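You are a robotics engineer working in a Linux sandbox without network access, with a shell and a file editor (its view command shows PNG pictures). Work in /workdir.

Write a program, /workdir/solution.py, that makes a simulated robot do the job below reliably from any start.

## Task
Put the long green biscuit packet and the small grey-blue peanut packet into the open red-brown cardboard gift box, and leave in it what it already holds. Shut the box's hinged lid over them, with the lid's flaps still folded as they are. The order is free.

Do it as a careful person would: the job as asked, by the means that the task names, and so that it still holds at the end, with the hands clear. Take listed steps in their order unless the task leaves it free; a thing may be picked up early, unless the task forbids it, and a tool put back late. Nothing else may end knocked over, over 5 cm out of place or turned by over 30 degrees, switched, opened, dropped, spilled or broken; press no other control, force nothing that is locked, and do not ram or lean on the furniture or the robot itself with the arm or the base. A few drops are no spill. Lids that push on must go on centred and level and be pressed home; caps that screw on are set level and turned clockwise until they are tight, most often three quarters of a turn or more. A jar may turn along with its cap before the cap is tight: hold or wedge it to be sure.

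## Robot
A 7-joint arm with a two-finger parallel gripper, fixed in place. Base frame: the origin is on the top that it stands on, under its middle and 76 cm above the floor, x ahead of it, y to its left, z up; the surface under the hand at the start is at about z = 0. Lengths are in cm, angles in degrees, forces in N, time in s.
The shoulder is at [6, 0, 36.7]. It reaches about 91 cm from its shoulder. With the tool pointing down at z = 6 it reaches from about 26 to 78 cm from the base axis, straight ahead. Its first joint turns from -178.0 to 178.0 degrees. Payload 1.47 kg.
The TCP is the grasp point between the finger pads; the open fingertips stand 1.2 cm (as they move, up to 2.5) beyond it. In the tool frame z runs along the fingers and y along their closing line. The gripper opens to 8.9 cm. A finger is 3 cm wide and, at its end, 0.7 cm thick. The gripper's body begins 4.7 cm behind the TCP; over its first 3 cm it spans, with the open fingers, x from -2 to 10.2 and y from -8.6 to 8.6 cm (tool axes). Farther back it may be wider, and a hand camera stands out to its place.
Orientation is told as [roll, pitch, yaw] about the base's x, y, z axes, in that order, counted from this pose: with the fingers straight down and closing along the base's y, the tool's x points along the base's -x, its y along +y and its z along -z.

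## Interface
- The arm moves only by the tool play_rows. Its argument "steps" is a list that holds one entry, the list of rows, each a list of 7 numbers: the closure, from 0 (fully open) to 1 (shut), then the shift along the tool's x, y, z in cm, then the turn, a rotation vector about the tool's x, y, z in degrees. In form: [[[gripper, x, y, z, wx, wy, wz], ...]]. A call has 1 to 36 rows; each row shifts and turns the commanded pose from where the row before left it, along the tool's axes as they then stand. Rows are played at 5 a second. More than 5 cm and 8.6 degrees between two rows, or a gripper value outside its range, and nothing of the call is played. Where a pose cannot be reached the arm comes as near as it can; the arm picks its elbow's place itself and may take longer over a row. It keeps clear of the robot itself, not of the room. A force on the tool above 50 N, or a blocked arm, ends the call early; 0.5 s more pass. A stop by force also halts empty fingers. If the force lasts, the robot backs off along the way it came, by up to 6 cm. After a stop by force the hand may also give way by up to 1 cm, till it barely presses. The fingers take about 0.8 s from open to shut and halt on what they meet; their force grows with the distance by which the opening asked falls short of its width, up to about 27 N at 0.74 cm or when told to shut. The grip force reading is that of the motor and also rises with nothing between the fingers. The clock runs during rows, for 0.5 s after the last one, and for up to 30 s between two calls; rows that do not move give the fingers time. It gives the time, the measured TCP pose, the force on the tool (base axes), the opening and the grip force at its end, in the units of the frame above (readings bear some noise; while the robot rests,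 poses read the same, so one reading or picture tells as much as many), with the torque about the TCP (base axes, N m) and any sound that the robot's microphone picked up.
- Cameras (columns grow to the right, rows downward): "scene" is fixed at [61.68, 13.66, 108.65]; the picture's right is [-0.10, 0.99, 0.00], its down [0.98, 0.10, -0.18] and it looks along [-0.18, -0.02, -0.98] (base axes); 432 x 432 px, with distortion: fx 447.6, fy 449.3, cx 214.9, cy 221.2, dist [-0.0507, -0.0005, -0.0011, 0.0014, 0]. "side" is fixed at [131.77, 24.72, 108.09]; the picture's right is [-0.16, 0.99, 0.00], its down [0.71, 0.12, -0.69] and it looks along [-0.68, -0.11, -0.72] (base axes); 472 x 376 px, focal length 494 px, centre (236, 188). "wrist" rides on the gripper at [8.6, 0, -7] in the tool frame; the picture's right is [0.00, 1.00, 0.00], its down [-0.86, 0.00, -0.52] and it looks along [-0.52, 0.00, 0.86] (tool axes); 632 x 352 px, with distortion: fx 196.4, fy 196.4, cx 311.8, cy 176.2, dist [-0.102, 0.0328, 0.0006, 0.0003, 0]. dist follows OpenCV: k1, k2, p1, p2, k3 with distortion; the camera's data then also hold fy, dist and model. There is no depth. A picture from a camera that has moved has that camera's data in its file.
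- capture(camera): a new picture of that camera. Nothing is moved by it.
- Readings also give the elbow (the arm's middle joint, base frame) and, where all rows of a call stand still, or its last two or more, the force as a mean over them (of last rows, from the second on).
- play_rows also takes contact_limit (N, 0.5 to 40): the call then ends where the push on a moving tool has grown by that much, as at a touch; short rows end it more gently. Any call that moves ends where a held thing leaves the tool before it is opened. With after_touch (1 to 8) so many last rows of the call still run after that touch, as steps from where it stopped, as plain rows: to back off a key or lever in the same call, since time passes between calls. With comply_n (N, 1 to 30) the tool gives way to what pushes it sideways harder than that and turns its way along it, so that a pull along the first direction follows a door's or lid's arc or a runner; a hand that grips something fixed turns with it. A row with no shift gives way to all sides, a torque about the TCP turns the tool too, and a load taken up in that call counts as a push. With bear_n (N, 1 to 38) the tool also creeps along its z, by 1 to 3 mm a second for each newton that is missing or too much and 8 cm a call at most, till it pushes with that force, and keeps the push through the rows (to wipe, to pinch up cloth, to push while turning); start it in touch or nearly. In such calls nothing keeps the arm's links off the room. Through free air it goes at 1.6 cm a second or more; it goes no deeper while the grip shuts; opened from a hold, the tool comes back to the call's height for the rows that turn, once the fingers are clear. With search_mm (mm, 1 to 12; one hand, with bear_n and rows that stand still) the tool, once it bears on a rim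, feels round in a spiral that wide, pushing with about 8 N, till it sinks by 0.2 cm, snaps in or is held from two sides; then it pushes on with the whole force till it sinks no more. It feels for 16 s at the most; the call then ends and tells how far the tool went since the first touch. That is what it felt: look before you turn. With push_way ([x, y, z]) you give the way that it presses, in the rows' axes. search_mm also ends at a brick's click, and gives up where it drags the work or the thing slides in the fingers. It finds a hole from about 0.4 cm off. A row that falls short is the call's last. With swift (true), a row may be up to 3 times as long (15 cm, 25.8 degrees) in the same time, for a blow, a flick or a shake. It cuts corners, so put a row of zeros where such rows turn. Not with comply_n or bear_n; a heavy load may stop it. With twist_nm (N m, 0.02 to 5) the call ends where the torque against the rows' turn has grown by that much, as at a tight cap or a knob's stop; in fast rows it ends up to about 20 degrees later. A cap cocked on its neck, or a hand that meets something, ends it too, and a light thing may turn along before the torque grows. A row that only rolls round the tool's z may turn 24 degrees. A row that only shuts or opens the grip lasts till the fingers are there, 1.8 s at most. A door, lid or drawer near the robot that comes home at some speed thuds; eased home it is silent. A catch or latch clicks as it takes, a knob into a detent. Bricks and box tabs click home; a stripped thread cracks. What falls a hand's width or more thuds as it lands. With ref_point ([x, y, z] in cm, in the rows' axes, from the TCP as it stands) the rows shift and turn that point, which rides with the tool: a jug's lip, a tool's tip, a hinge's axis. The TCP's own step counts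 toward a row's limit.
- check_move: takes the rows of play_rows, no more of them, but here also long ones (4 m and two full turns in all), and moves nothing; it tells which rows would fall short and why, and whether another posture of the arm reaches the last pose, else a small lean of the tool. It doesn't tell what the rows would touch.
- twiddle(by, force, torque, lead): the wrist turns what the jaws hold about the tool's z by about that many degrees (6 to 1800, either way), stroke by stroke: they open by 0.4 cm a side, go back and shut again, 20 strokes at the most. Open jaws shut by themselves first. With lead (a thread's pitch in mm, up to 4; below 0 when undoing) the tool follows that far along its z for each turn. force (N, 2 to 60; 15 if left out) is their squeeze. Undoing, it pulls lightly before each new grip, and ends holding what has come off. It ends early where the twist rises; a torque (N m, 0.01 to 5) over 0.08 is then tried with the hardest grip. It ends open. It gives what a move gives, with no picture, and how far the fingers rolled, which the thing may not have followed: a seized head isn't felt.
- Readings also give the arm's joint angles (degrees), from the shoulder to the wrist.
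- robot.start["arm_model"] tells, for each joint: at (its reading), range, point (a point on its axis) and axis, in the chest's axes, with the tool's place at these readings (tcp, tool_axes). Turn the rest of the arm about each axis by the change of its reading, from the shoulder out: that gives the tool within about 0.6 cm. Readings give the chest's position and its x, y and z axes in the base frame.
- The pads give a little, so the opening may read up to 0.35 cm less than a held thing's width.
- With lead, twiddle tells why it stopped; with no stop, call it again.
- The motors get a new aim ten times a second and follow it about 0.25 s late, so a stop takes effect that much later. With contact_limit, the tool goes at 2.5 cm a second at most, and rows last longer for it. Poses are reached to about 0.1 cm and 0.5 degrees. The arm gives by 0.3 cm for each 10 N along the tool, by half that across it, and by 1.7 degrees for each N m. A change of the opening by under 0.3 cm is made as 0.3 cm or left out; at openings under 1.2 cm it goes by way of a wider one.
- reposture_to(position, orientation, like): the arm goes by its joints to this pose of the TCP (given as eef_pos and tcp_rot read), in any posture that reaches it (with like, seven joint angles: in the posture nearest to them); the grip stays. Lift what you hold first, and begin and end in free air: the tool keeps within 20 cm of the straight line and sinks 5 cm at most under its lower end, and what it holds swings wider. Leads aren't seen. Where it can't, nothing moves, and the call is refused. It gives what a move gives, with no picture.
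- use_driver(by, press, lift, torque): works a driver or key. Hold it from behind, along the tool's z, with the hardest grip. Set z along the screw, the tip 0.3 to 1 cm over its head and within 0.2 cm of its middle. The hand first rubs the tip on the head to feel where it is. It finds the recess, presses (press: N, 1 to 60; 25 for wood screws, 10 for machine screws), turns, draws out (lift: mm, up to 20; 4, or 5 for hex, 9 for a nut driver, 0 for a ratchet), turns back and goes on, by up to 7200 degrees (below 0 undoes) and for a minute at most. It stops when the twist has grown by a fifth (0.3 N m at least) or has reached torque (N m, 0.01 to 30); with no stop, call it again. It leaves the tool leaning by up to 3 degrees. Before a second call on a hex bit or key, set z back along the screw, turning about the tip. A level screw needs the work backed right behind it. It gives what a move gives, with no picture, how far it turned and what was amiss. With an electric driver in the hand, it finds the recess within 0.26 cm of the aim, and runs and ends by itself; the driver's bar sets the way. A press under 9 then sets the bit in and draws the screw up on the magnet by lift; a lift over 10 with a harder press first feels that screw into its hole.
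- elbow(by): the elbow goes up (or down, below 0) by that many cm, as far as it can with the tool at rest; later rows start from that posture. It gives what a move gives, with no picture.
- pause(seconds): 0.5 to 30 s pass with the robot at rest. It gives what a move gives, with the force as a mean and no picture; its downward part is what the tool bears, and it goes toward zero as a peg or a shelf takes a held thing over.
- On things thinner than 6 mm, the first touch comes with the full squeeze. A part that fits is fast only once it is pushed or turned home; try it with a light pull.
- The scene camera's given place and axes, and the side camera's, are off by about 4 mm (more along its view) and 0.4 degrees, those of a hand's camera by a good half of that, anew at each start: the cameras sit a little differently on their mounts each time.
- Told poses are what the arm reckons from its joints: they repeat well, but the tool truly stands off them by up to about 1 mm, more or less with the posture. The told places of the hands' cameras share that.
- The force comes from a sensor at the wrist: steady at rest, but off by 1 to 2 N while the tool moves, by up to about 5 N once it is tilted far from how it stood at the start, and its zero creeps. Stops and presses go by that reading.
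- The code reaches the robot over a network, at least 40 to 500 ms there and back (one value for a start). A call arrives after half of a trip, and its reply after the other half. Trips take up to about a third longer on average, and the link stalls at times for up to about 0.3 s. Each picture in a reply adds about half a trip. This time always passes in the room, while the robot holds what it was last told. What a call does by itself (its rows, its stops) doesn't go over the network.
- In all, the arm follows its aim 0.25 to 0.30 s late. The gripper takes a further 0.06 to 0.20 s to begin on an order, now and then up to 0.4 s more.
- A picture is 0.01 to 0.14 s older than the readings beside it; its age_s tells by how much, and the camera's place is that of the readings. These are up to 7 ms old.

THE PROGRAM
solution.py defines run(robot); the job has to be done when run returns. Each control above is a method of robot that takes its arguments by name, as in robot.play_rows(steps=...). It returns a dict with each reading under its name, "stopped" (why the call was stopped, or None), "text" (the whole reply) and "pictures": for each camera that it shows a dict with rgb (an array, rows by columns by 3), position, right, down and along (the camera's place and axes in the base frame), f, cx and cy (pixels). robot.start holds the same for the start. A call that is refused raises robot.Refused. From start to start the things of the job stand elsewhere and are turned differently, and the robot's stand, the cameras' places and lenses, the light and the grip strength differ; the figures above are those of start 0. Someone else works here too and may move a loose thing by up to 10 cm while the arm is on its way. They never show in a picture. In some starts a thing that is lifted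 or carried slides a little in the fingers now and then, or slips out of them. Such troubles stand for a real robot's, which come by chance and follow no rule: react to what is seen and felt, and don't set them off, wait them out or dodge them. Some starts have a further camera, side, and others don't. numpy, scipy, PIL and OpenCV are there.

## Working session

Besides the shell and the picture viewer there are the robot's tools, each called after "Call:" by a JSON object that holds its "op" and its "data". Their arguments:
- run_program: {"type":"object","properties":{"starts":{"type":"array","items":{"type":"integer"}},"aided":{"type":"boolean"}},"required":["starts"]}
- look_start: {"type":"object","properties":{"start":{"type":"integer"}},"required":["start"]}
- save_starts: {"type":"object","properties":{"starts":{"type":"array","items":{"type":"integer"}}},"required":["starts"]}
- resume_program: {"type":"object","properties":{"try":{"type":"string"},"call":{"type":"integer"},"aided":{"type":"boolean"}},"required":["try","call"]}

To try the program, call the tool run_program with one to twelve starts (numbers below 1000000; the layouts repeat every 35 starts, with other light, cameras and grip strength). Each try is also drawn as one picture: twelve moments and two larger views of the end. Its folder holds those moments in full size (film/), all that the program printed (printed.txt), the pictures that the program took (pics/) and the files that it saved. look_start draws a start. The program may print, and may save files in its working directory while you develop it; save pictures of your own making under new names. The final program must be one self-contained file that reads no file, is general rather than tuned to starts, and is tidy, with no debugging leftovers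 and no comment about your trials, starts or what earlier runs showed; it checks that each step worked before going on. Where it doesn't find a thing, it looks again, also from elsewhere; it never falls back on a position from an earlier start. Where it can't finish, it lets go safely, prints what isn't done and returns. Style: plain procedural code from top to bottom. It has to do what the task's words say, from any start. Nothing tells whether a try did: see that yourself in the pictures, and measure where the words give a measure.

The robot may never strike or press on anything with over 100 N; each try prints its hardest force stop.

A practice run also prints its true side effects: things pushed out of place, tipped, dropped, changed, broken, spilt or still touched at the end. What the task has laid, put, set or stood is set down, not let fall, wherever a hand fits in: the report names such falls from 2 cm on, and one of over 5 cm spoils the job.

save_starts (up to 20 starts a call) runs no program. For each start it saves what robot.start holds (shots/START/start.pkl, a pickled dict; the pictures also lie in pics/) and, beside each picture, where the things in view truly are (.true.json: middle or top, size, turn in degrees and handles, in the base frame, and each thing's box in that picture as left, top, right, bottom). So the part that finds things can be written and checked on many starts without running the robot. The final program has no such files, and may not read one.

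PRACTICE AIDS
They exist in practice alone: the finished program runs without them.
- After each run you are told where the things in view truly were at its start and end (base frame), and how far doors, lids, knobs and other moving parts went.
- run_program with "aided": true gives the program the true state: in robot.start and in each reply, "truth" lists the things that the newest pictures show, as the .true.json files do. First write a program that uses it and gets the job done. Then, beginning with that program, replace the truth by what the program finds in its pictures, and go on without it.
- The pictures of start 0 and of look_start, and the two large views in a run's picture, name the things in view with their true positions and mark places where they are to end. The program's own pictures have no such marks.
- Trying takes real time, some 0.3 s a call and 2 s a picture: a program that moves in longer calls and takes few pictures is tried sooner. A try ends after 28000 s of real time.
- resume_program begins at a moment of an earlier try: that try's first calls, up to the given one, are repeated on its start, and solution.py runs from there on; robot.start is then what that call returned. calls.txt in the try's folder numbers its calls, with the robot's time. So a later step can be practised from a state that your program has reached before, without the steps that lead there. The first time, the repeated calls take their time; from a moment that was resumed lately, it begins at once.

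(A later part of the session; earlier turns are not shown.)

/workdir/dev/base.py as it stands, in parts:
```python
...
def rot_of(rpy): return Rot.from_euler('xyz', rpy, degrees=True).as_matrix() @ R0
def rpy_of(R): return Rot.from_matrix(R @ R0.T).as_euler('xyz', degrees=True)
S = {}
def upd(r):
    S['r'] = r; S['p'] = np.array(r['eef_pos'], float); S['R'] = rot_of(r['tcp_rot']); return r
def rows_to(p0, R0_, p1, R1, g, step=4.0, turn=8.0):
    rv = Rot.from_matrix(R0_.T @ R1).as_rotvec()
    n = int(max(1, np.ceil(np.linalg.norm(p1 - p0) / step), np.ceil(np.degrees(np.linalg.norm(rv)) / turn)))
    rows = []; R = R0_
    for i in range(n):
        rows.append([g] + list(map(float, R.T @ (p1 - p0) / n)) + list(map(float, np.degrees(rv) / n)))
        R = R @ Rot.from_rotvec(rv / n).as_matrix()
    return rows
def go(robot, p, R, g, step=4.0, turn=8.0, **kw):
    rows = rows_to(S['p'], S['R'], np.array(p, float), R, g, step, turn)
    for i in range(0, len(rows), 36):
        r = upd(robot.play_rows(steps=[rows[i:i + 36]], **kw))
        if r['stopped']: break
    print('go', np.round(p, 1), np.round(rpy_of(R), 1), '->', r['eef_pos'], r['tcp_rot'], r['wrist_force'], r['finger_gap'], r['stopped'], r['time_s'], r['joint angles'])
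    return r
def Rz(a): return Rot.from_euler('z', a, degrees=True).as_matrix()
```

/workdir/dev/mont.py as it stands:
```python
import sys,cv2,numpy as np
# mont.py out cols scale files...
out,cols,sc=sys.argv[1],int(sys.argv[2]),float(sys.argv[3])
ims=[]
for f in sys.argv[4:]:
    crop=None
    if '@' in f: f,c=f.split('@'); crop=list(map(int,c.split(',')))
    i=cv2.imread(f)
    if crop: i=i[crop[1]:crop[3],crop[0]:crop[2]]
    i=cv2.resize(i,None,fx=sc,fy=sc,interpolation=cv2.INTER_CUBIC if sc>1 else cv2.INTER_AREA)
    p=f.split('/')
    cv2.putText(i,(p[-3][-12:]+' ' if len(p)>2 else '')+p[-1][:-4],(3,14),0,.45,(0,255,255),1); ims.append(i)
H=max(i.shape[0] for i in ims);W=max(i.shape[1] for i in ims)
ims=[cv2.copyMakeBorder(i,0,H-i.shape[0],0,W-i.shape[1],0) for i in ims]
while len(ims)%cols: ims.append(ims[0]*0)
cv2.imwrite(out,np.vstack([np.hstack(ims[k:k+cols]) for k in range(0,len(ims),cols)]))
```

View /workdir/pics/a.png

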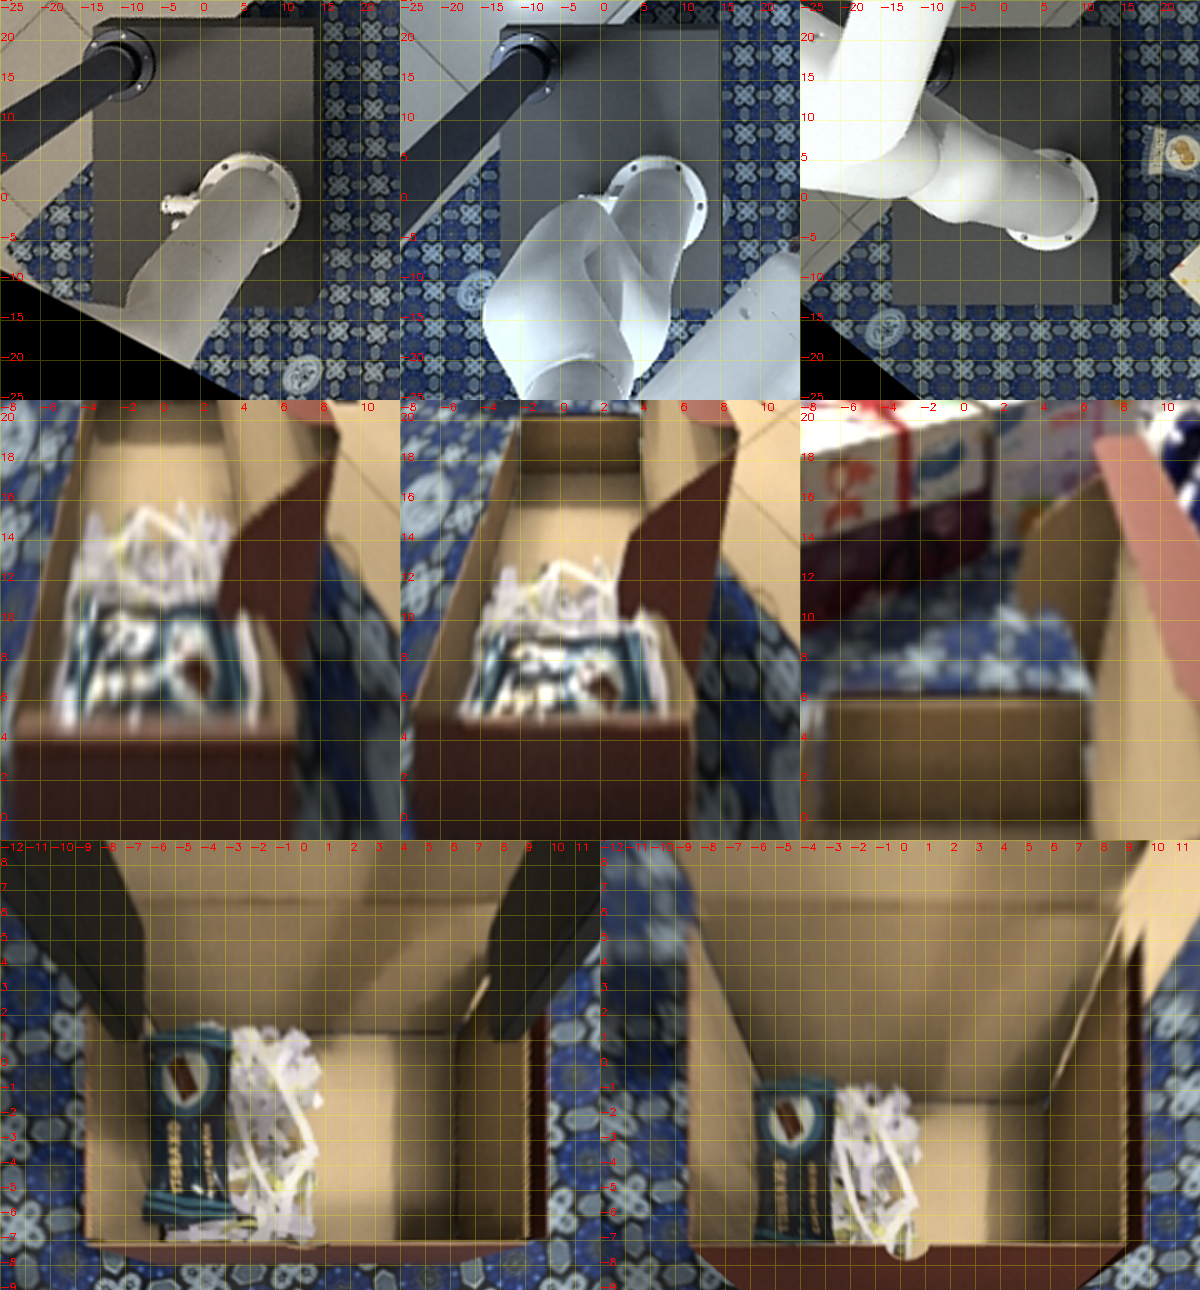

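```bash
cd /workdir
cat > dev/e3.py <<'E'
def rep(robot, p, R, like=None):
    kw = dict(like=like) if like is not None else {}
    r = upd(robot.reposture_to(position=list(map(float, p)), orientation=list(map(float, rpy_of(R))), **kw))
    print('rep', r['eef_pos'], r['tcp_rot'], r['joint angles'], r['time_s'], r['stopped'])
B = np.array([37.4, 21.3, 0]) + Rz(35) @ [-.4, 0, 0]; Rb = Rz(35)
def tell(robot, cam='wrist'):
    r = robot.capture(camera=cam)
    for t in r['truth']:
        if t['name'] in ('biscuit packet', 'peanut packet', 'gift box', 'box lid', 'wafer bar', 'handful of shredded paper', 'box tuck flap') or 'wing' in t['name']:
            print('    ', t['name'][:9], np.round(Rb.T @ (np.array(t['centre']) - B), 2), t.get('yaw'), t.get('tilt'), t.get('now'), t.get('foot_top_z'), end='')
    print()
def grip(robot, g):
    r = upd(robot.play_rows(steps=[[[g, 0, 0, 0, 0, 0, 0]]])); print('grip', r['finger_gap'], r['finger_force'], r['wrist_force'], r['eef_pos'], r['stopped']); return r
def run(robot):
    upd(robot.start)
    R = rot_of([0, 0, 186])
    rep(robot, [39.6, 3, 30], R, [5, -8, 0, 130, 0, 58, 0])
    go(robot, [39.6, 3, 8], R, 0.1)
    go(robot, [39.6, 3, 2.5], R, 0.1, contact_limit=5)
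    r = grip(robot, 1); tell(robot)
    go(robot, [39.6, 3, 25], R, 1); tell(robot)
    R = rot_of([0, 0, 125])
    go(robot, B + Rb @ [3.6, -0.3, 25], R, 1)
    go(robot, B + Rb @ [3.6, -0.3, 8], R, 1); tell(robot)
    go(robot, B + Rb @ [3.6, -0.3, 2.7], R, 1, step=0.3, contact_limit=2); tell(robot); tell(robot, 'scene')
    g = 1 - (r['finger_gap'] + 0.7) / 8.88
    grip(robot, g); tell(robot)
    go(robot, B + Rb @ [3.6, -0.3, 25], R, g); tell(robot)
    R = rot_of([0, 0, 168])
    go(robot, [70, -1.6, 20], R, 0)
    go(robot, [76.1, -1.6, 8], R, 0)
    go(robot, [76.1, -1.6, 2.3], R, 0, contact_limit=5)
    r = grip(robot, 1); tell(robot)
    go(robot, [72, -1.6, 20], R, 1); tell(robot)
    R = rot_of([0, 0, 125])
    go(robot, B + Rb @ [1, -5, 25], R, 1)
    go(robot, B + Rb @ [1, -0.3, 10], R, 1); tell(robot)
    go(robot, B + Rb @ [1, -0.3, 3], R, 1, step=0.3, contact_limit=2); tell(robot)
    g = 1 - (r['finger_gap'] + 0.7) / 8.88
    grip(robot, g); tell(robot)
    go(robot, B + Rb @ [1, -1, 27], R, g); tell(robot)
    go(robot, B + Rb @ [0, 12.5, 27], R, 1)
    go(robot, B + Rb @ [0, 12.5, 20], R, 1); tell(robot)
    for a in (100, 90, 75, 60, 45, 30, 20, 12, 6, 3, 0, -2):
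        t = np.radians(a); e = np.array([0, 6.85 - 11.3 * np.cos(t), 6.3 + 11.3 * np.sin(t)])
        r = go(robot, B + Rb @ (e + [0, 1.5, 2.5]), R, 1, step=1, contact_limit=10); tell(robot, 'side' if a in (45, 12) else 'wrist')
    go(robot, B + Rb @ [0, -3, 25], R, 1); tell(robot)
    robot.pause(seconds=5); tell(robot, 'scene')
E
cat dev/base.py dev/e3.py > solution.py
```

```text
(no output)
```

Call:
{"op": "run_program", "data": {"starts": [0], "aided": true}}

```text
start 0: the program ran to its end; ended at 89 s after 64 calls; force stops 0; side effects: box shreds was pushed out of place; peanuts is still touched; box shreds is still touched; picture: runs/005_start0/film.png
truly, at the start (base frame, cm): biscuit packet middle [39.6, 3.0, 1.0], turned -84.0 degrees; gift box middle [37.4, 21.3, 3.2], turned 35.0 degrees; peanut packet middle [76.1, -1.6, 1.0], turned -102.0 degrees; box lid middle [32.4, 27.7, 13.0], turned to -10.0 degrees (shut 90.0, open -90.0); box tuck flap middle [32.5, 27.6, 19.7], turned to 102.0 degrees (shut 90.0, open 0.0); box left lid wing middle [26.5, 21.0, 13.0], turned to 88.0 degrees (shut 90.0, open 0.0)
truly, at the end (base frame, cm): biscuit packet middle [40.2, 22.8, 1.0]; gift box middle [37.4, 21.3, 3.2], turned 35.0 degrees; peanut packet middle [38.7, 18.5, 24.3]; box lid middle [37.0, 21.2, 6.4], turned to 90.0 degrees (shut 90.0, open -90.0); handful of shredded paper middle [36.4, 15.8, 21.2]; box tuck flap middle [40.8, 15.8, 5.1], turned to 102.1 degrees (shut 90.0, open 0.0); box right lid wing middle [43.9, 26.5, 4.4], turned to 88.0 degrees (shut 90.0, open 0.0); lower blank right front tab middle [37.7, 35.4, 0.1], turned to -0.0 degrees (shut 90.0, open 0.0); upper blank right front tab middle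 [39.1, 35.9, 0.2], turned to -0.0 degrees (shut 90.0, open 0.0); upper blank front wall middle [27.4, 35.4, 0.2], turned to 0.0 degrees (shut 90.0, open 0.0); lower blank front wall middle [26.0, 35.2, 0.1], turned to 0.0 degrees (shut 90.0, open 0.0); piece of tape middle [52.8, 45.9, 7.6], turned -8.0 degrees; gift with a red bow middle [69.3, 31.0, 10.0], turned 1.0 degrees; lower blank right wall middle [37.5, 45.6, 0.1], turned to 0.0 degrees (shut 90.0, open 0.0); upper blank right wall middle [38.6, 46.2, 0.2], turned to 0.0 degrees (shut 90.0, open 0.0); upper blank left front tab middle [15.8, 34.2, 0.2], turned to 0.0 degrees (shut 90.0, open 0.0)
truly, parts that move: box lid turns from 90 (shut) to -90 (open) degrees: -10 at the start, -10 to 90 on the way, 90 at the end; box tuck flap turns from 90 (shut) to 0 (open) degrees: 102 at the start, 102 to 102.1 on the way, 102.1 at the end; box left lid wing turns from 90 (shut) to 0 (open) degrees: 88 at the start, 88 to 88 on the way, 88 at the end; box right lid wing turns from 90 (shut) to 0 (open) degrees: 88 at the start, 88 to 88 on the way, 88 at the end; upper blank right front tab turns from 90 (shut) to 0 (open) degrees: -0 at the start, -0 to -0 on the way, -0 at the end; upper blank front wall turns from 90 (shut) to 0 (open) degrees: 0 at the start, 0 to 0 on the way, 0 at the end; upper blank left front tab turns from 90 (shut) to 0 (open) degrees: 0 at the start, 0 to 0 on the way, 0 at the end; lower blank left front tab turns from 90 (shut) to 0 (open) degrees: 0 at the start, 0 to 0 on the way, 0 at the end
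1 None     box left  [-8.72  0.4   4.4 ] None None 88.0 None     box right [8.71 0.53 4.4 ] None None 88.0 None
go [38.8 18.7  8.8] [  0.   0. 125.] -> [38.95, 18.67, 9.28] [-0.2, 0.3, 124.8] [0.2, 0.6, 2.9] 0.92 stopped in row 1: the force on the tool changed by as much as was asked; the commanded pose now lies on the row's line, as far along as the tool got 79.4 [6.2, 14.7, 20.6, 147.6, -16.6, 19.1, 97.1]
     biscuit p [ 3.55 -0.38  1.  ] None None None None     gift box [0.4 0.  3.2] 35.0 0 None [0.0, 6.3]     peanut pa [ 0.16 -3.13  8.6 ] None None None None     box lid [0.01 0.15 6.4 ] None None 90.0 None     handful o [-3.93 -3.56  7.8 ] None None None None     box tuck  [ 0.03 -6.46  5.1 ] None None 102.1 None     box right [8.71 0.53 4.4 ] None None 88.0 None     box left  [-8.72  0.4   4.4 ] None None 88.0 None
go [38.8 18.7  8.4] [  0.   0. 125.] -> [38.97, 18.68, 9.25] [-0.3, 0.2, 124.7] [0.1, 0.6, 3.0] 0.96 stopped in row 1: the force on the tool changed by as much as was asked; the commanded pose now lies on the row's line, as far along as the tool got 80.8 [6.4, 14.8, 20.5, 147.6, -16.5, 19.0, 97.1]
     biscuit p [ 3.55 -0.38  1.  ] None None None None     gift box [0.4 0.  3.2] 35.0 0 None [0.0, 6.3]     peanut pa [ 0.16 -3.13  8.6 ] None None None None     box lid [0.01 0.15 6.4 ] None None 90.0 None     handful o [-3.76 -3.68  7.9 ] None None None None     box tuck  [ 0.03 -6.46  5.1 ] None None 102.1 None     box right [8.71 0.53 4.4 ] None None 88.0 None     box left  [-8.72  0.4   4.4 ] None None 88.0 None
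go [38.8 18.6 25. ] [  0.   0. 125.] -> [38.67, 18.54, 24.89] [0.4, -0.2, 125.1] [0.1, 0.1, -0.1] 0.88 None 82.5 [2.8, -12.8, 26.3, 142.8, 7.7, 49.4, 78.3]
     biscuit p [ 3.55 -0.38  1.  ] None None None None     gift box [0.4 0.  3.2] 35.0 0 None [0.0, 6.3]     peanut pa [-0.06 -3.1  24.3 ] None None None None     box lid [0.01 0.15 6.4 ] None None 90.0 None     handful o [-4.09 -3.45 21.8 ] None None None None     box tuck  [ 0.03 -6.46  5.1 ] None None 102.1 None     box left  [-8.72  0.4   4.4 ] None None 88.0 None     box right [8.71 0.53 4.4 ] None None 88.0 None
     biscuit p [ 3.55 -0.38  1.  ] None None None None     gift box [0.4 0.  3.2] 35.0 0 None [0.0, 6.3]     peanut pa [-0.14 -3.04 24.3 ] None None None None     box lid [0.01 0.15 6.4 ] None None 90.0 None     handful o [-3.49 -3.99 21.1 ] None None None None     box tuck  [ 0.03 -6.46  5.1 ] None None 102.1 None     box right [8.71 0.53 4.4 ] None None 88.0 None
```

```bash
cd /workdir && sed -e 's/ None//g; s/gift box \[0.4 0.  3.2\] 35.0 0 \[0.0, 6.3\]//; s/stopped in row \([0-9]*\): the force.*tool got/STOP\1/; s/box \(left\|right\|tuck\) *\[[^]]*\] [0-9.]*//g; s/  */ /g' runs/005_start0/printed.txt | cut -c1-230 | head -48; P=runs/005_start0/pics; ls $P | grep png | tr '\n' ' '; python3 dev/mont.py pics/a.png 3 0.9 $(ls $P/*_wrist.png | tail -n +2 | head -15)
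```

```text
rep [39.53, 3.01, 29.95] [0.0, 0.0, -173.8] [4.7, -24.3, 0.4, 145.2, 0.2, 59.1, -1.2] 3.5
go [39.6 3. 8. ] [ 0. 0. -174.] -> [39.65, 3.03, 8.02] [-0.1, -0.2, -174.3] [0.0, 0.3, 0.2] 8.0 5.3 [4.5, 11.6, 0.5, 155.4, -0.2, 13.2, -0.5]
go [39.6 3. 2.5] [ 0. 0. -174.] -> [39.66, 2.97, 2.47] [-0.1, 0.3, -173.8] [0.3, -0.1, 0.1] 8.0 8.2 [4.6, 24.9, 0.2, 153.1, -0.6, 1.7, -0.8]
grip 0.56 10.9 [0.0, 0.2, 0.1] [39.59, 2.94, 2.56]
 biscuit p [ -8.35 -16.33 1.1 ] peanut pa [ 18.97 -40.96 1. ] -102.0 0 [0.0, 2.0] box lid [-0.02 8.11 13. ] -10.0 wafer bar [-6.26 -0.1 2.5 ] 35.0 0 [1.7, 3.2] handful o [-3.98 0.02 0.9 ] 35.0 0 [0.1, 1.7] 
go [39.6 3. 25. ] [ 0. 0. -174.] -> [39.65, 3.11, 24.97] [0.1, -0.2, -173.8] [0.4, 0.5, -0.1] 0.56 16.3 [4.4, -19.4, 0.9, 150.0, 0.3, 49.5, -1.1]
 biscuit p [ -8.29 -16.25 23.4 ] peanut pa [ 18.97 -40.96 1. ] -102.0 0 [0.0, 2.0] box lid [-0.02 8.11 13. ] -10.0 wafer bar [-6.26 -0.1 2.5 ] 35.0 0 [1.7, 3.2] handful o [-3.98 0.02 0.9 ] 35.0 0 [0.1, 1.7] 
go [40.2 22.9 25. ] [ 0. 0. 125.] -> [40.27, 22.89, 24.97] [0.0, 0.2, 124.7] [0.0, 0.0, -0.2] 0.56 18.7 [7.5, -5.5, 26.1, 136.0, 2.9, 48.9, 86.8]
go [40.2 22.9 8. ] [ 0. 0. 125.] -> [40.29, 22.95, 8.07] [0.0, -0.3, 125.2] [0.7, 0.4, -0.1] 0.56 20.4 [12.5, 21.3, 18.6, 140.0, -18.3, 20.7, 101.9]
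 biscuit p [ 3.59 -0.16 6.5 ] peanut pa [ 18.97 -40.96 1. ] -102.0 0 [0.0, 2.0] box lid [-0.02 8.11 13. ] -10.0 handful o [-3.98 0.02 0.9 ] 35.0 0 [0.1, 1.7] wafer bar [-6.26 -0.1 2.5 ] 35.0 0 [1.7, 3.2] 
go [40.2 22.9 2.7] [ 0. 0. 125.] -> [40.15, 22.77, 2.68] [-0.2, 0.4, 125.1] [0.3, -0.1, 1.3] 0.56 24.9 [20.2, 30.8, 9.6, 138.0, -25.0, 12.5, 107.8]
 biscuit p [ 3.39 -0.26 1.2 ] peanut pa [ 18.97 -40.96 1. ] -102.0 0 [0.0, 2.0] box lid [-0.02 8.11 13. ] -10.0 handful o [-3.98 0.02 0.9 ] 35.0 0 [0.1, 1.7] wafer bar [-6.26 -0.1 2.5 ] 35.0 0 [1.7, 3.2] 
 biscuit p [ 3.39 -0.26 1.2 ] peanut pa [ 18.97 -40.96 1. ] -102.0 0 [0.0, 2.0] box lid [-0.02 8.11 13. ] -10.0 handful o [-3.98 0.02 0.9 ] 35.0 0 [0.1, 1.7] wafer bar [-6.26 -0.1 2.5 ] 35.0 0 [1.7, 3.2] 
grip 1.28 0.0 [1.8, 0.8, 2.9] [40.2, 22.8, 2.68]
 biscuit p [ 3.33 -0.34 1.4 ] peanut pa [ 18.97 -40.96 1. ] -102.0 0 [0.0, 2.0] box lid [-0.02 8.11 13. ] -10.0 handful o [-3.98 0.02 0.9 ] 35.0 0 [0.1, 1.7] wafer bar [-6.26 -0.1 2.5 ] 35.0 0 [1.7, 3.2] 
go [40.2 22.9 25. ] [ 0. 0. 125.] -> [40.28, 22.91, 24.98] [0.3, -0.1, 125.1] [0.1, 0.3, 0.3] 1.28 29.2 [8.5, -5.2, 25.0, 135.7, 2.9, 49.3, 86.4]
 biscuit p [ 3.03 -0.25 1.2 ] peanut pa [ 18.97 -40.96 1. ] -102.0 0 [0.0, 2.0] box lid [-0.02 8.11 13. ] -10.0 wafer bar [-6.34 -0.04 2.5 ] 35.0 0 [1.7, 3.2] handful o [-3.98 0.02 0.9 ] 35.0 0 [0.1, 1.7]
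go [70. -1.6 20. ] [ 0. 0. 168.] -> [70.02, -1.56, 19.9] [-0.2, -0.3, 168.2] [0.0, 0.1, 0.1] 8.88 32.3 [-11.7, 41.7, 14.3, 79.7, -10.7, 60.1, 16.3]
go [76.1 -1.6 8. ] [ 0. 0. 168.] -> [76.32, -1.69, 8.34] [0.2, 0.4, 168.1] [0.4, 0.2, 1.0] 8.88 33.8 [-6.8, 67.6, 11.1, 52.5, -12.1, 60.5, 15.3]
go [76.1 -1.6 2.3] [ 0. 0. 168.] -> [75.95, -1.46, 2.06] [-0.3, 0.0, 167.7] [0.0, 0.1, 0.2] 8.88 36.9 [-6.3, 75.1, 10.5, 49.2, -11.8, 56.5, 15.4]
grip 0.88 26.6 [-0.4, 0.5, 7.6] [76.16, -1.46, 2.56]
 biscuit p [ 3.03 -0.25 1.2 ] peanut pa [ 19.16 -40.85 1.9 ] box lid [-0.02 8.11 13. ] -10.0
go [72. -1.6 20. ] [ 0. 0. 168.] -> [71.78, -1.63, 19.42] [0.0, -0.1, 168.0] [0.1, 0.4, -0.3] 0.84 42.3 [-10.9, 45.9, 14.2, 73.4, -11.5, 62.1, 16.6]
 biscuit p [ 3.03 -0.25 1.2 ] peanut pa [ 15.47 -38.63 18.8 ] box lid [-0.02 8.11 13. ] -10.0
go [40.8 17.5 25. ] [ 0. 0. 125.] -> [40.81, 17.57, 25.08] [0.2, 0.2, 124.9] [0.3, -0.1, -0.1] 0.84 45.3 [4.4, -9.8, 22.1, 140.2, 4.6, 49.2, 78.3]
go [38.1 21.4 10. ] [ 0. 0. 125.] -> [38.04, 21.49, 9.99] [-0.1, 0.0, 124.9] [0.0, -0.1, -0.3] 0.84 46.8 [9.9, 14.2, 21.5, 146.2, -14.5, 21.0, 99.5]
 biscuit p [ 3.03 -0.25 1.2 ] peanut pa [ 0.95 -0.26 9.3 ] box lid [-0.02 8.11 13. ] -10.0 handful o [-3.98 0.02 0.9 ] 35.0 0 [0.1, 1.7] wafer bar [-6.34 -0.04 2.5 ] 35.0 0 [1.7, 3.2] 
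go [38.1 21.4 3. ] [ 0. 0. 125.] -> [38.03, 21.54, 3.65] [-0.1, 0.1, 124.9] [-0.1, 0.5, 1.2] 0.88 STOP24 52.5 [19.3, 26.7, 10.1, 143.4, -24.7, 11.1, 107.8]
 biscuit p [ 3.11 -0.31 1.1 ] peanut pa [ 1.01 -0.18 3.1 ] box lid [-0.02 8.11 13. ] -10.0 handful o [-3.96 -0.12 1.1 ] wafer bar [-6.35 -0.4 2.5 ] 37.0 1 [1.7, 3.4] 
grip 1.6 1.7 [0.1, 0.2, 1.4] [38.04, 21.43, 3.63]
 biscuit p [ 3.33 -0.34 1.1 ] peanut pa [ 0.95 -0.26 3. ] box lid [-0.02 8.11 13. ] -10.0 handful o [-3.85 -0.32 1. ] wafer bar [-6.36 -0.76 2.5 ] 39.0 1 [1.7, 3.4] 
go [38.5 20.8 27. ] [ 0. 0. 125.] -> [38.41, 20.8, 27.09] [-0.3, -0.2, 125.0] [0.2, 0.3, 0.6] 1.6 55.9 [6.7, -13.5, 25.1, 139.6, 7.4, 52.6, 81.7]
 biscuit p [ 3.55 -0.38 1. ] peanut pa [ 0.88 -1.07 26.4 ] box lid [-0.02 8.11 13. ] -10.0 handful o [-2.98 -1.17 22.2 ] wafer bar [-5.32 -1.37 0.9 ] 35.0 0 [0.1, 1.6]
go [29.9 31.3 27. ] [ 0. 0. 125.] -> [29.96, 31.28, 26.93] [0.1, -0.2, 124.8] [-0.1, 0.0, 0.1] 0.88 58.2 [14.3, -12.8, 37.1, 137.8, 9.9, 52.9, 99.8]
go [29.9 31.3 20. ] [ 0. 0. 125.] -> [29.86, 31.31, 19.96] [0.2, 0.4, 125.3] [-0.1, 0.4, -0.3] 0.88 59.4 [12.9, -2.8, 40.0, 142.6, 2.3, 39.8, 105.7]
 biscuit p [ 3.55 -0.38 1. ] peanut pa [-1.000e-02 1.249e+01 1.930e+01] box lid [-0.03 6.89 13.1 ] 0.9 handful o [-4.01 12. 18.3 ] wafer bar [-5.32 -1.37 0.9 ] 35.0 0 [0.1, 1.6]
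go [31.2 29.5 19.9] [ 0. 0. 125.] -> [31.18, 29.52, 19.91] [-0.4, 0.3, 124.9] [-0.1, 0.3, 0.1] 0.88 61.2 [11.7, -4.5, 38.1, 144.4, 3.8, 38.8, 102.0]
 biscuit p [ 3.55 -0.38 1. ] peanut pa [-0.03 10.19 19.3 ] box lid [-0. 5.53 13. ] 11.5 handful o [-3.69 10.19 18.8 ] wafer bar [-5.32 -1.37 0.9 ] 35.0 0 [0.1, 1.6]
go [32.3 27.9 20.1] [ 0. 0. 125.] -> [32.27, 27.8, 20.11] [-0.2, -0.5, 124.8] [0.0, -0.1, -0.2] 0.88 62.9 [10.7, -5.8, 36.0, 145.3, 6.1, 39.2, 97.1]
 biscuit p [ 3.55 -0.38 1. ] peanut pa [-0.05 8.25 19.5 ] box lid [-0. 4.31 12.6 ] 22.4 handful o [-3.88 8. 18.4 ] wafer bar [-5.32 -1.37 0.9 ] 35.0 0 [0.1, 1.6]
go [34. 25.5 19.7] [ 0. 0. 125.] -> [34.05, 25.55, 19.72] [0.5, 0.3, 125.3] [0.0, 0.5, 0.2] 0.92 64.9 [8.8, -5.2, 33.9, 145.5, 4.2, 39.4, 93.9]
 biscuit p [ 3.55 -0.38 1. ] peanut pa [ 0.02 5.39 19.1 ] box lid [-0.06 3.01 11.9 ] 35.3 handful o [-3.53 5.19 18.9 ] wafer bar [-5.32 -1.37 0.9 ] 35.0 0 [0.1, 1.6]
go [35.5 23.3 18.6] [ 0. 0. 125.] -> [35.53, 23.27, 18.54] [-0.3, -0.3, 124.9] [0.0, 0.1, -0.1] 0.88 66.9 [6.9, -4.2, 31.6, 147.4, 4.2, 36.0, 90.2]
 biscuit p [ 3.55 -0.38 1. ] peanut pa [-0.07 2.65 17.9 ] box lid [ 0.02 1.73 10.8 ] 49.7 handful o [-3.67 2.73 17.5 ] wafer bar [-5.32 -1.37 0.9 ] 35.0 0 [0.1, 1.6]
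go [36.9 21.4 16.8] [ 0. 0. 125.] -> [36.77, 21.33, 16.79] [0.1, -0.1, 125.0] [0.3, 0.6, -0.2] 0.88 69.0 [5.0, -1.0, 29.8, 148.1, 1.1, 32.9, 88.8]
 biscuit p [ 3.55 -0.38 1. ] peanut pa [-0.09 0.34 16.1 ] box lid [-0.02 1.15 9.9 ] 58.3 handful o [-4.2 0.05 15.4 ] wafer bar [-5.32 -1.37 0.9 ] 35.0 0 [0.1, 1.6]
go [37.9 19.9 14.4] [ 0. 0. 125.] -> [38.0, 19.94, 14.62] [-0.2, 0.1, 125.1] [0.0, 0.2, 0.1] 0.88 71.9 [3.6, 3.6, 27.9, 148.2, -3.7, 28.4, 89.6]
 biscuit p [ 3.55 -0.38 1. ] peanut pa [ 0.09 -1.49 14. ] box lid [0.02 0.51 8.8 ] 69.2 handful o [-4. -1.92 13.3 ] wafer bar [-5.32 -1.37 0.9 ] 35.0 0 [0.1, 1.6]
000_scene.png 000_side.png 000_wrist.png 007_wrist.png 009_wrist.png 013_wrist.png 015_wrist.png 016_scene.png 018_wrist.png 020_wrist.png 027_wrist.png 029_wrist.png 033_wrist.png 036_wrist.png 038_wrist.png 040_wrist.png 044_wrist.png 046_wrist.png 048_wrist.png 051_wrist.png 053_wrist.png 055_side.png 058_wrist.png 060_wrist.png 062_side.png 064_wrist.png 067_wrist.png 069_wrist.png 071_wrist.png 073_wrist.png 076_scene.png 
```

View /workdir/pics/a.png

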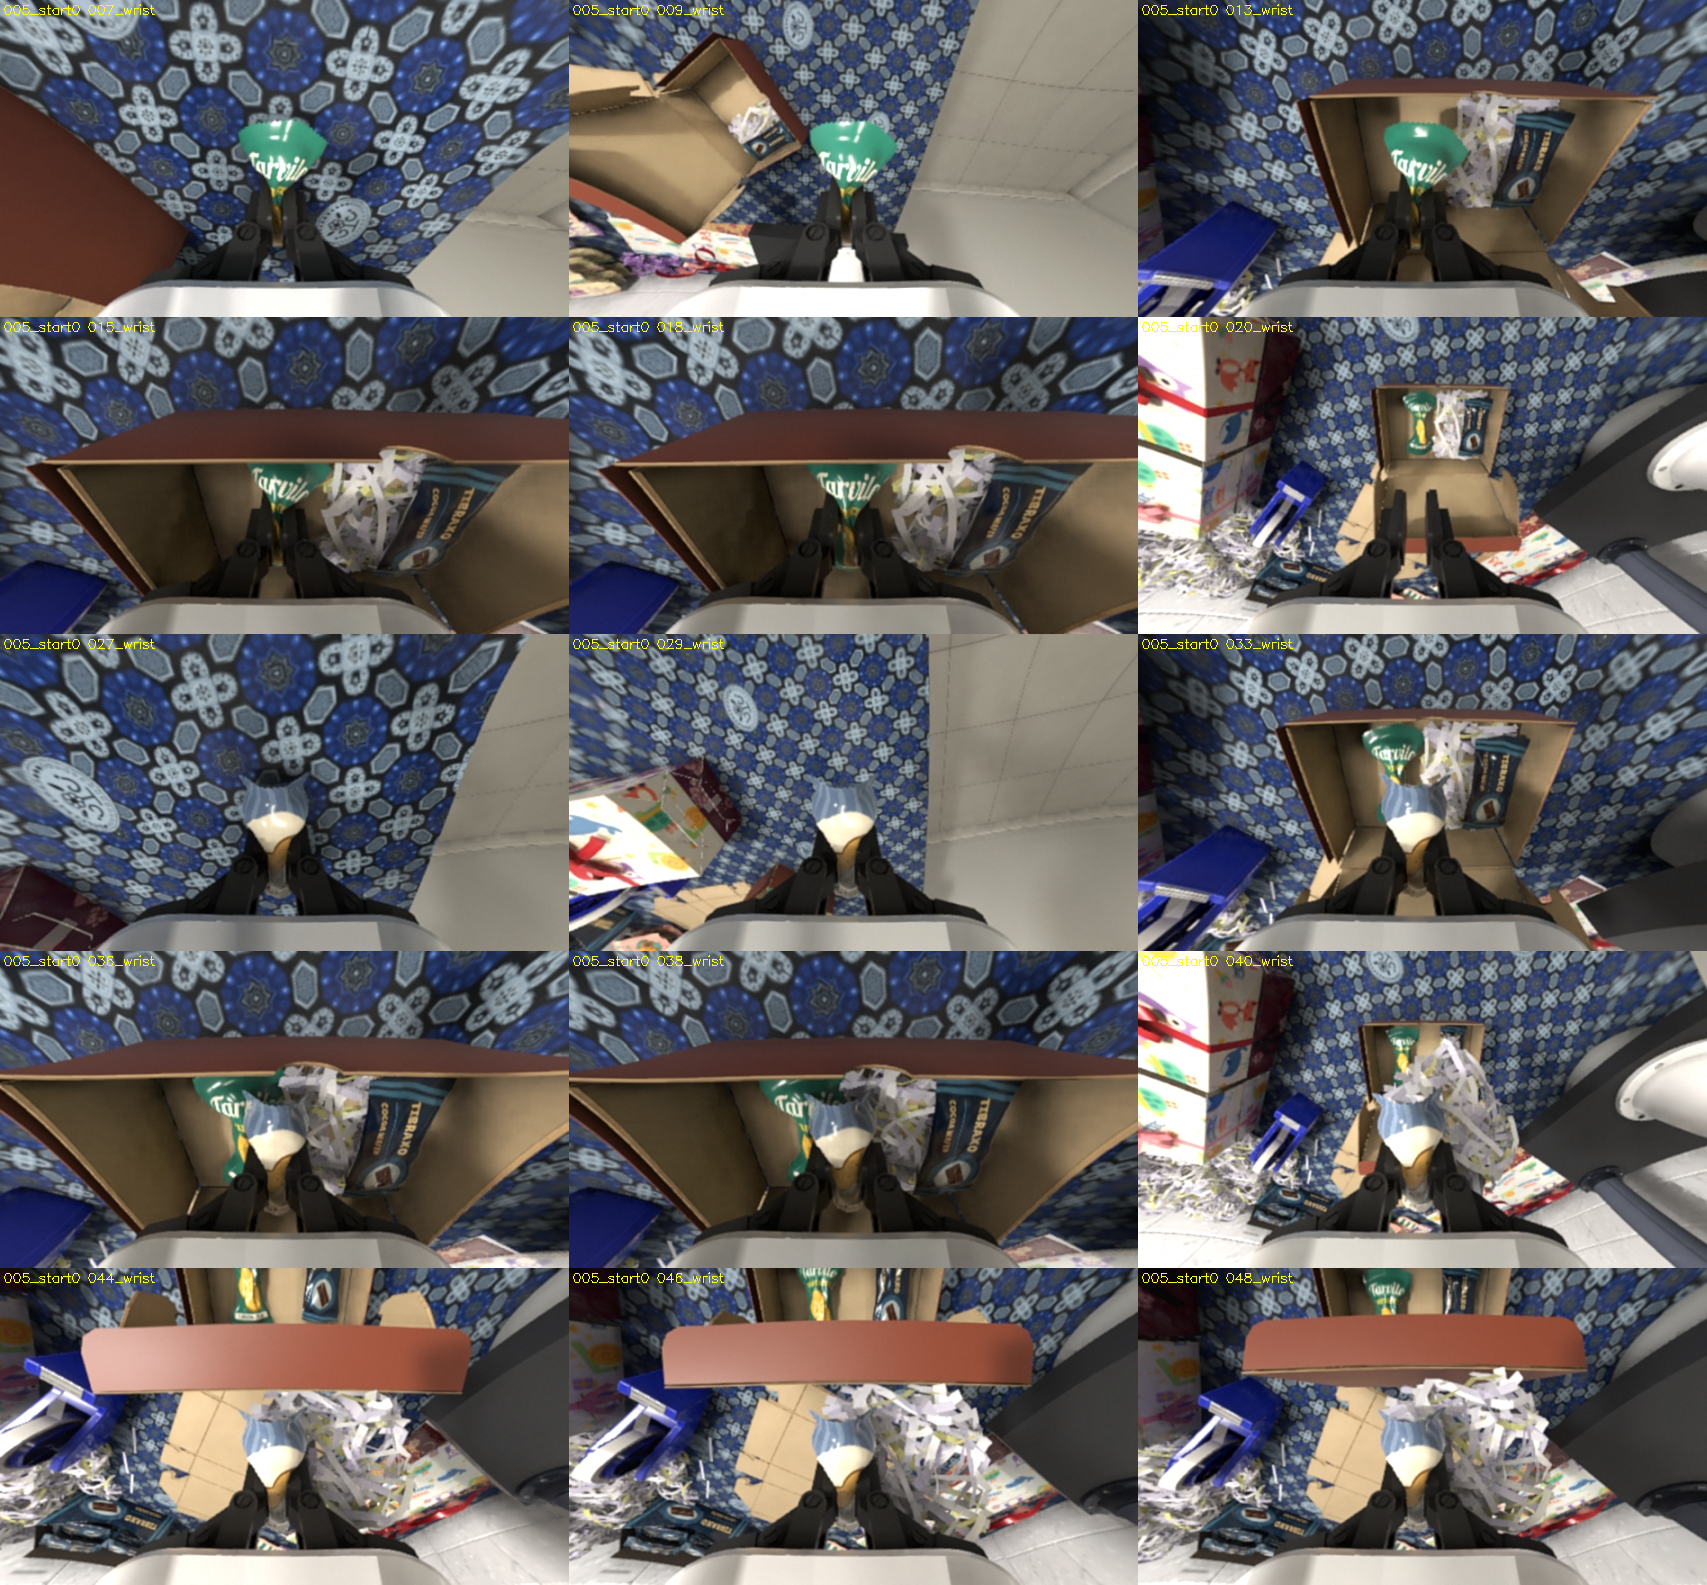

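```bash
cd /workdir
cat > dev/e4.py <<'E'
def rep(robot, p, R, like=None):
    kw = dict(like=like) if like is not None else {}
    r = upd(robot.reposture_to(position=list(map(float, p)), orientation=list(map(float, rpy_of(R))), **kw))
def tell(robot, name, cam='wrist'):
    r = robot.capture(camera=cam)
    for t in r['truth']:
        if t['name'].startswith(name):
            print('    ', t['centre'], t.get('yaw'), t.get('tilt'), t.get('size')); return t['centre']
def grip(robot, gap):
    g = 1 - gap / 8.88
    r = upd(robot.play_rows(steps=[[[g, 0, 0, 0, 0, 0, 0]] * 3])); print('grip', gap, r['finger_gap'], r['finger_force'], r['wrist_force'], r['stopped']); return g
def mv(robot, p, R, g, **kw):
    rows = rows_to(S['p'], S['R'], np.array(p, float), R, g, kw.pop('step', 4), 8)
    r = upd(robot.play_rows(steps=[rows], **kw))
    if r['stopped']: print(r['stopped'])
    return r
def run(robot):
    upd(robot.start)
    R = rot_of([0, 0, 186])
    rep(robot, [39.6, 3, 30], R, [5, -8, 0, 130, 0, 58, 0])
    for name, c, yaw, gaps in (('bisc', [39.6, 3], 186, (4.8, 4.2, 3.6, 3.0, 2.2)), ('pean', [76.1, -1.6], 168, (5.6, 5.0, 4.4, 3.6, 2.6))):
        R = rot_of([0, 0, yaw])
        mv(robot, [c[0], c[1], 9], R, 0.1)
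        tell(robot, name)
        for gap in gaps:
            mv(robot, [c[0], c[1], 2.75], R, 0.1, step=2)
            g = grip(robot, gap)
            r = mv(robot, [c[0], c[1], 9], R, g, step=2)
            print('  lifted', r['finger_gap'], r['finger_force'], r['wrist_force'])
            tell(robot, name)
            mv(robot, [c[0], c[1], 2.85], R, g, step=2)
            grip(robot, 8)
            mv(robot, [c[0], c[1], 9], R, 0.1)
            c = tell(robot, name)
        mv(robot, [55, 0, 15], R, 0.1)
E
cat dev/base.py dev/e4.py > solution.py
```

```text
(no output)
```

Call:
{"op": "run_program", "data": {"starts": [0], "aided": true}}

```text
start 0: the program ran to its end; ended at 118 s after 87 calls; force stops 0; side effects: none; picture: runs/006_start0/film.png
truly, at the start (base frame, cm): biscuit packet middle [39.6, 3.0, 1.0], turned -84.0 degrees; gift box middle [37.4, 21.3, 3.2], turned 35.0 degrees; peanut packet middle [76.1, -1.6, 1.0], turned -102.0 degrees; box lid middle [32.4, 27.7, 13.0], turned to -10.0 degrees (shut 90.0, open -90.0); box tuck flap middle [32.5, 27.6, 19.7], turned to 102.0 degrees (shut 90.0, open 0.0); box left lid wing middle [26.5, 21.0, 13.0], turned to 88.0 degrees (shut 90.0, open 0.0)
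truly, at the end (base frame, cm): biscuit packet middle [39.7, 3.0, 0.9]; gift box middle [37.4, 21.3, 3.2], turned 35.0 degrees; peanut packet middle [76.2, -2.3, 1.0]; box lid middle [32.4, 27.7, 13.0], turned to -10.0 degrees (shut 90.0, open -90.0); wafer bar middle [32.0, 17.4, 2.5], turned 35.0 degrees; handful of shredded paper middle [33.8, 18.8, 0.9], turned 35.0 degrees; box right lid wing middle [40.7, 31.1, 13.0], turned to 88.0 degrees (shut 90.0, open 0.0); gift with a red bow middle [69.3, 31.0, 10.0], turned 1.0 degrees; box left lid wing middle [26.5, 21.0, 13.0], turned to 88.0 degrees (shut 90.0, open 0.0); box tuck flap middle [32.5, 27.6, 19.7], turned to 102.0 degrees (shut 90.0, open 0.0); maroon gift middle [69.1, 31.1, 3.2], turned 0.0 degrees; upper blank right front tab middle [39.1, 35.9, 0.2], turned to -0.0 degrees (shut 90.0, open 0.0)
truly, parts that move: box lid turns from 90 (shut) to -90 (open) degrees: -10 at the start, -10 to -10 on the way, -10 at the end; box tuck flap turns from 90 (shut) to 0 (open) degrees: 102 at the start, 102 to 102 on the way, 102 at the end; box left lid wing turns from 90 (shut) to 0 (open) degrees: 88 at the start, 88 to 88 on the way, 88 at the end; box right lid wing turns from 90 (shut) to 0 (open) degrees: 88 at the start, 88 to 88 on the way, 88 at the end; upper blank right front tab turns from 90 (shut) to 0 (open) degrees: -0 at the start, -0 to -0 on the way, -0 at the end; upper blank front wall turns from 90 (shut) to 0 (open) degrees: 0 at the start, 0 to 0 on the way, 0 at the end; upper blank left front tab turns from 90 (shut) to 0 (open) degrees: 0 at the start, 0 to 0 on the way, 0 at the end; lower blank left front tab turns from 90 (shut) to 0 (open) degrees: 0 at the start, 0 to 0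 on the way, 0 at the end
     [39.6, 3.0, 1.0] -84.0 0 [5.6, 11.2, 2.0]
grip 4.8 4.8 0.5 [0.2, -0.1, 0.6] None
  lifted 4.8 0.1 [0.6, -0.2, -0.7]
     [39.5, 3.0, 6.7] None None None
grip 8 8.0 0.0 [0.3, 0.3, 0.3] None
     [39.6, 3.0, 0.8] None None None
grip 4.2 4.24 0.8 [-0.1, -0.2, 0.2] None
  lifted 4.24 0.4 [0.1, 0.1, 0.0]
     [39.6, 2.9, 6.9] None None None
grip 8 8.04 0.0 [-0.1, -0.1, 0.2] None
     [39.7, 3.0, 0.8] None None None
grip 3.6 3.44 1.1 [0.2, -0.1, 0.5] None
  lifted 3.44 1.2 [0.3, 0.3, -0.3]
     [39.6, 2.9, 7.0] None None None
grip 8 8.04 0.1 [-0.2, 0.1, 0.3] None
     [39.7, 3.0, 0.8] None None None
grip 3.0 2.88 1.4 [-0.1, 0.3, 1.3] None
  lifted 2.88 1.4 [0.0, 0.0, -0.4]
     [39.5, 2.9, 7.0] None None None
grip 8 8.0 0.0 [-0.1, 0.2, 0.1] None
     [39.6, 3.2, 0.9] None None None
grip 2.2 2.08 1.2 [0.5, 0.1, 1.0] None
  lifted 2.08 1.5 [0.3, 0.0, -0.2]
     [39.6, 3.1, 7.0] None None None
grip 8 8.0 0.0 [0.1, 0.2, -0.1] None
     [39.7, 3.0, 0.9] None None None
     [76.1, -1.6, 1.0] -102.0 0 [6.6, 9.2, 2.0]
grip 5.6 5.64 0.4 [0.2, 0.1, 0.1] None
  lifted 5.64 0.2 [0.1, 0.6, 0.2]
     [76.1, -1.6, 6.7] None None None
grip 8 8.04 0.1 [-0.2, 0.0, 0.4] None
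     [76.1, -1.6, 0.8] None None None
grip 5.0 4.8 0.5 [0.2, 0.3, 0.1] None
  lifted 4.76 0.7 [0.1, 0.3, -0.1]
     [75.9, -1.6, 6.6] None None None
grip 8 8.0 0.0 [0.1, 0.1, 0.4] None
     [76.1, -1.6, 0.8] None None None
grip 4.4 4.4 0.7 [0.2, 0.7, 0.2] None
  lifted 4.4 0.4 [0.4, 0.5, 0.2]
     [76.1, -1.6, 6.6] None None None
grip 8 8.0 0.0 [0.0, 0.0, 0.0] None
     [76.1, -1.6, 0.8] None None None
grip 3.6 3.64 1.2 [0.1, 0.6, 1.4] None
  lifted 3.64 1.0 [0.4, 0.5, -0.4]
     [76.0, -1.7, 7.3] None None None
grip 8 8.04 0.1 [0.1, 0.1, 0.1] None
     [76.2, -1.7, 0.9] None None None
grip 2.6 2.64 2.3 [0.0, 0.0, 3.0] None
  lifted 2.6 0.8 [0.1, 0.2, -0.2]
     [76.1, -1.7, 7.3] None None None
grip 8 8.0 0.0 [0.2, 0.3, 0.3] None
     [76.2, -2.3, 1.0] None None None
```

```bash
cd /workdir; D=$(ls -d runs/* | tail -1); head -32 $D/printed.txt; python3 dev/mont.py pics/a.png 6 1.1 $(ls $D/pics/*_wrist.png | tail -n +2 | sed 's/$/@190,40,440,300/')
```

```text
     [39.6, 3.0, 1.0] -84.0 0 [5.6, 11.2, 2.0]
grip 4.8 4.8 0.5 [0.2, -0.1, 0.6] None
  lifted 4.8 0.1 [0.6, -0.2, -0.7]
     [39.5, 3.0, 6.7] None None None
grip 8 8.0 0.0 [0.3, 0.3, 0.3] None
     [39.6, 3.0, 0.8] None None None
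grip 4.2 4.24 0.8 [-0.1, -0.2, 0.2] None
  lifted 4.24 0.4 [0.1, 0.1, 0.0]
     [39.6, 2.9, 6.9] None None None
grip 8 8.04 0.0 [-0.1, -0.1, 0.2] None
     [39.7, 3.0, 0.8] None None None
grip 3.6 3.44 1.1 [0.2, -0.1, 0.5] None
  lifted 3.44 1.2 [0.3, 0.3, -0.3]
     [39.6, 2.9, 7.0] None None None
grip 8 8.04 0.1 [-0.2, 0.1, 0.3] None
     [39.7, 3.0, 0.8] None None None
grip 3.0 2.88 1.4 [-0.1, 0.3, 1.3] None
  lifted 2.88 1.4 [0.0, 0.0, -0.4]
     [39.5, 2.9, 7.0] None None None
grip 8 8.0 0.0 [-0.1, 0.2, 0.1] None
     [39.6, 3.2, 0.9] None None None
grip 2.2 2.08 1.2 [0.5, 0.1, 1.0] None
  lifted 2.08 1.5 [0.3, 0.0, -0.2]
     [39.6, 3.1, 7.0] None None None
grip 8 8.0 0.0 [0.1, 0.2, -0.1] None
     [39.7, 3.0, 0.9] None None None
     [76.1, -1.6, 1.0] -102.0 0 [6.6, 9.2, 2.0]
grip 5.6 5.64 0.4 [0.2, 0.1, 0.1] None
  lifted 5.64 0.2 [0.1, 0.6, 0.2]
     [76.1, -1.6, 6.7] None None None
grip 8 8.04 0.1 [-0.2, 0.0, 0.4] None
     [76.1, -1.6, 0.8] None None None
```

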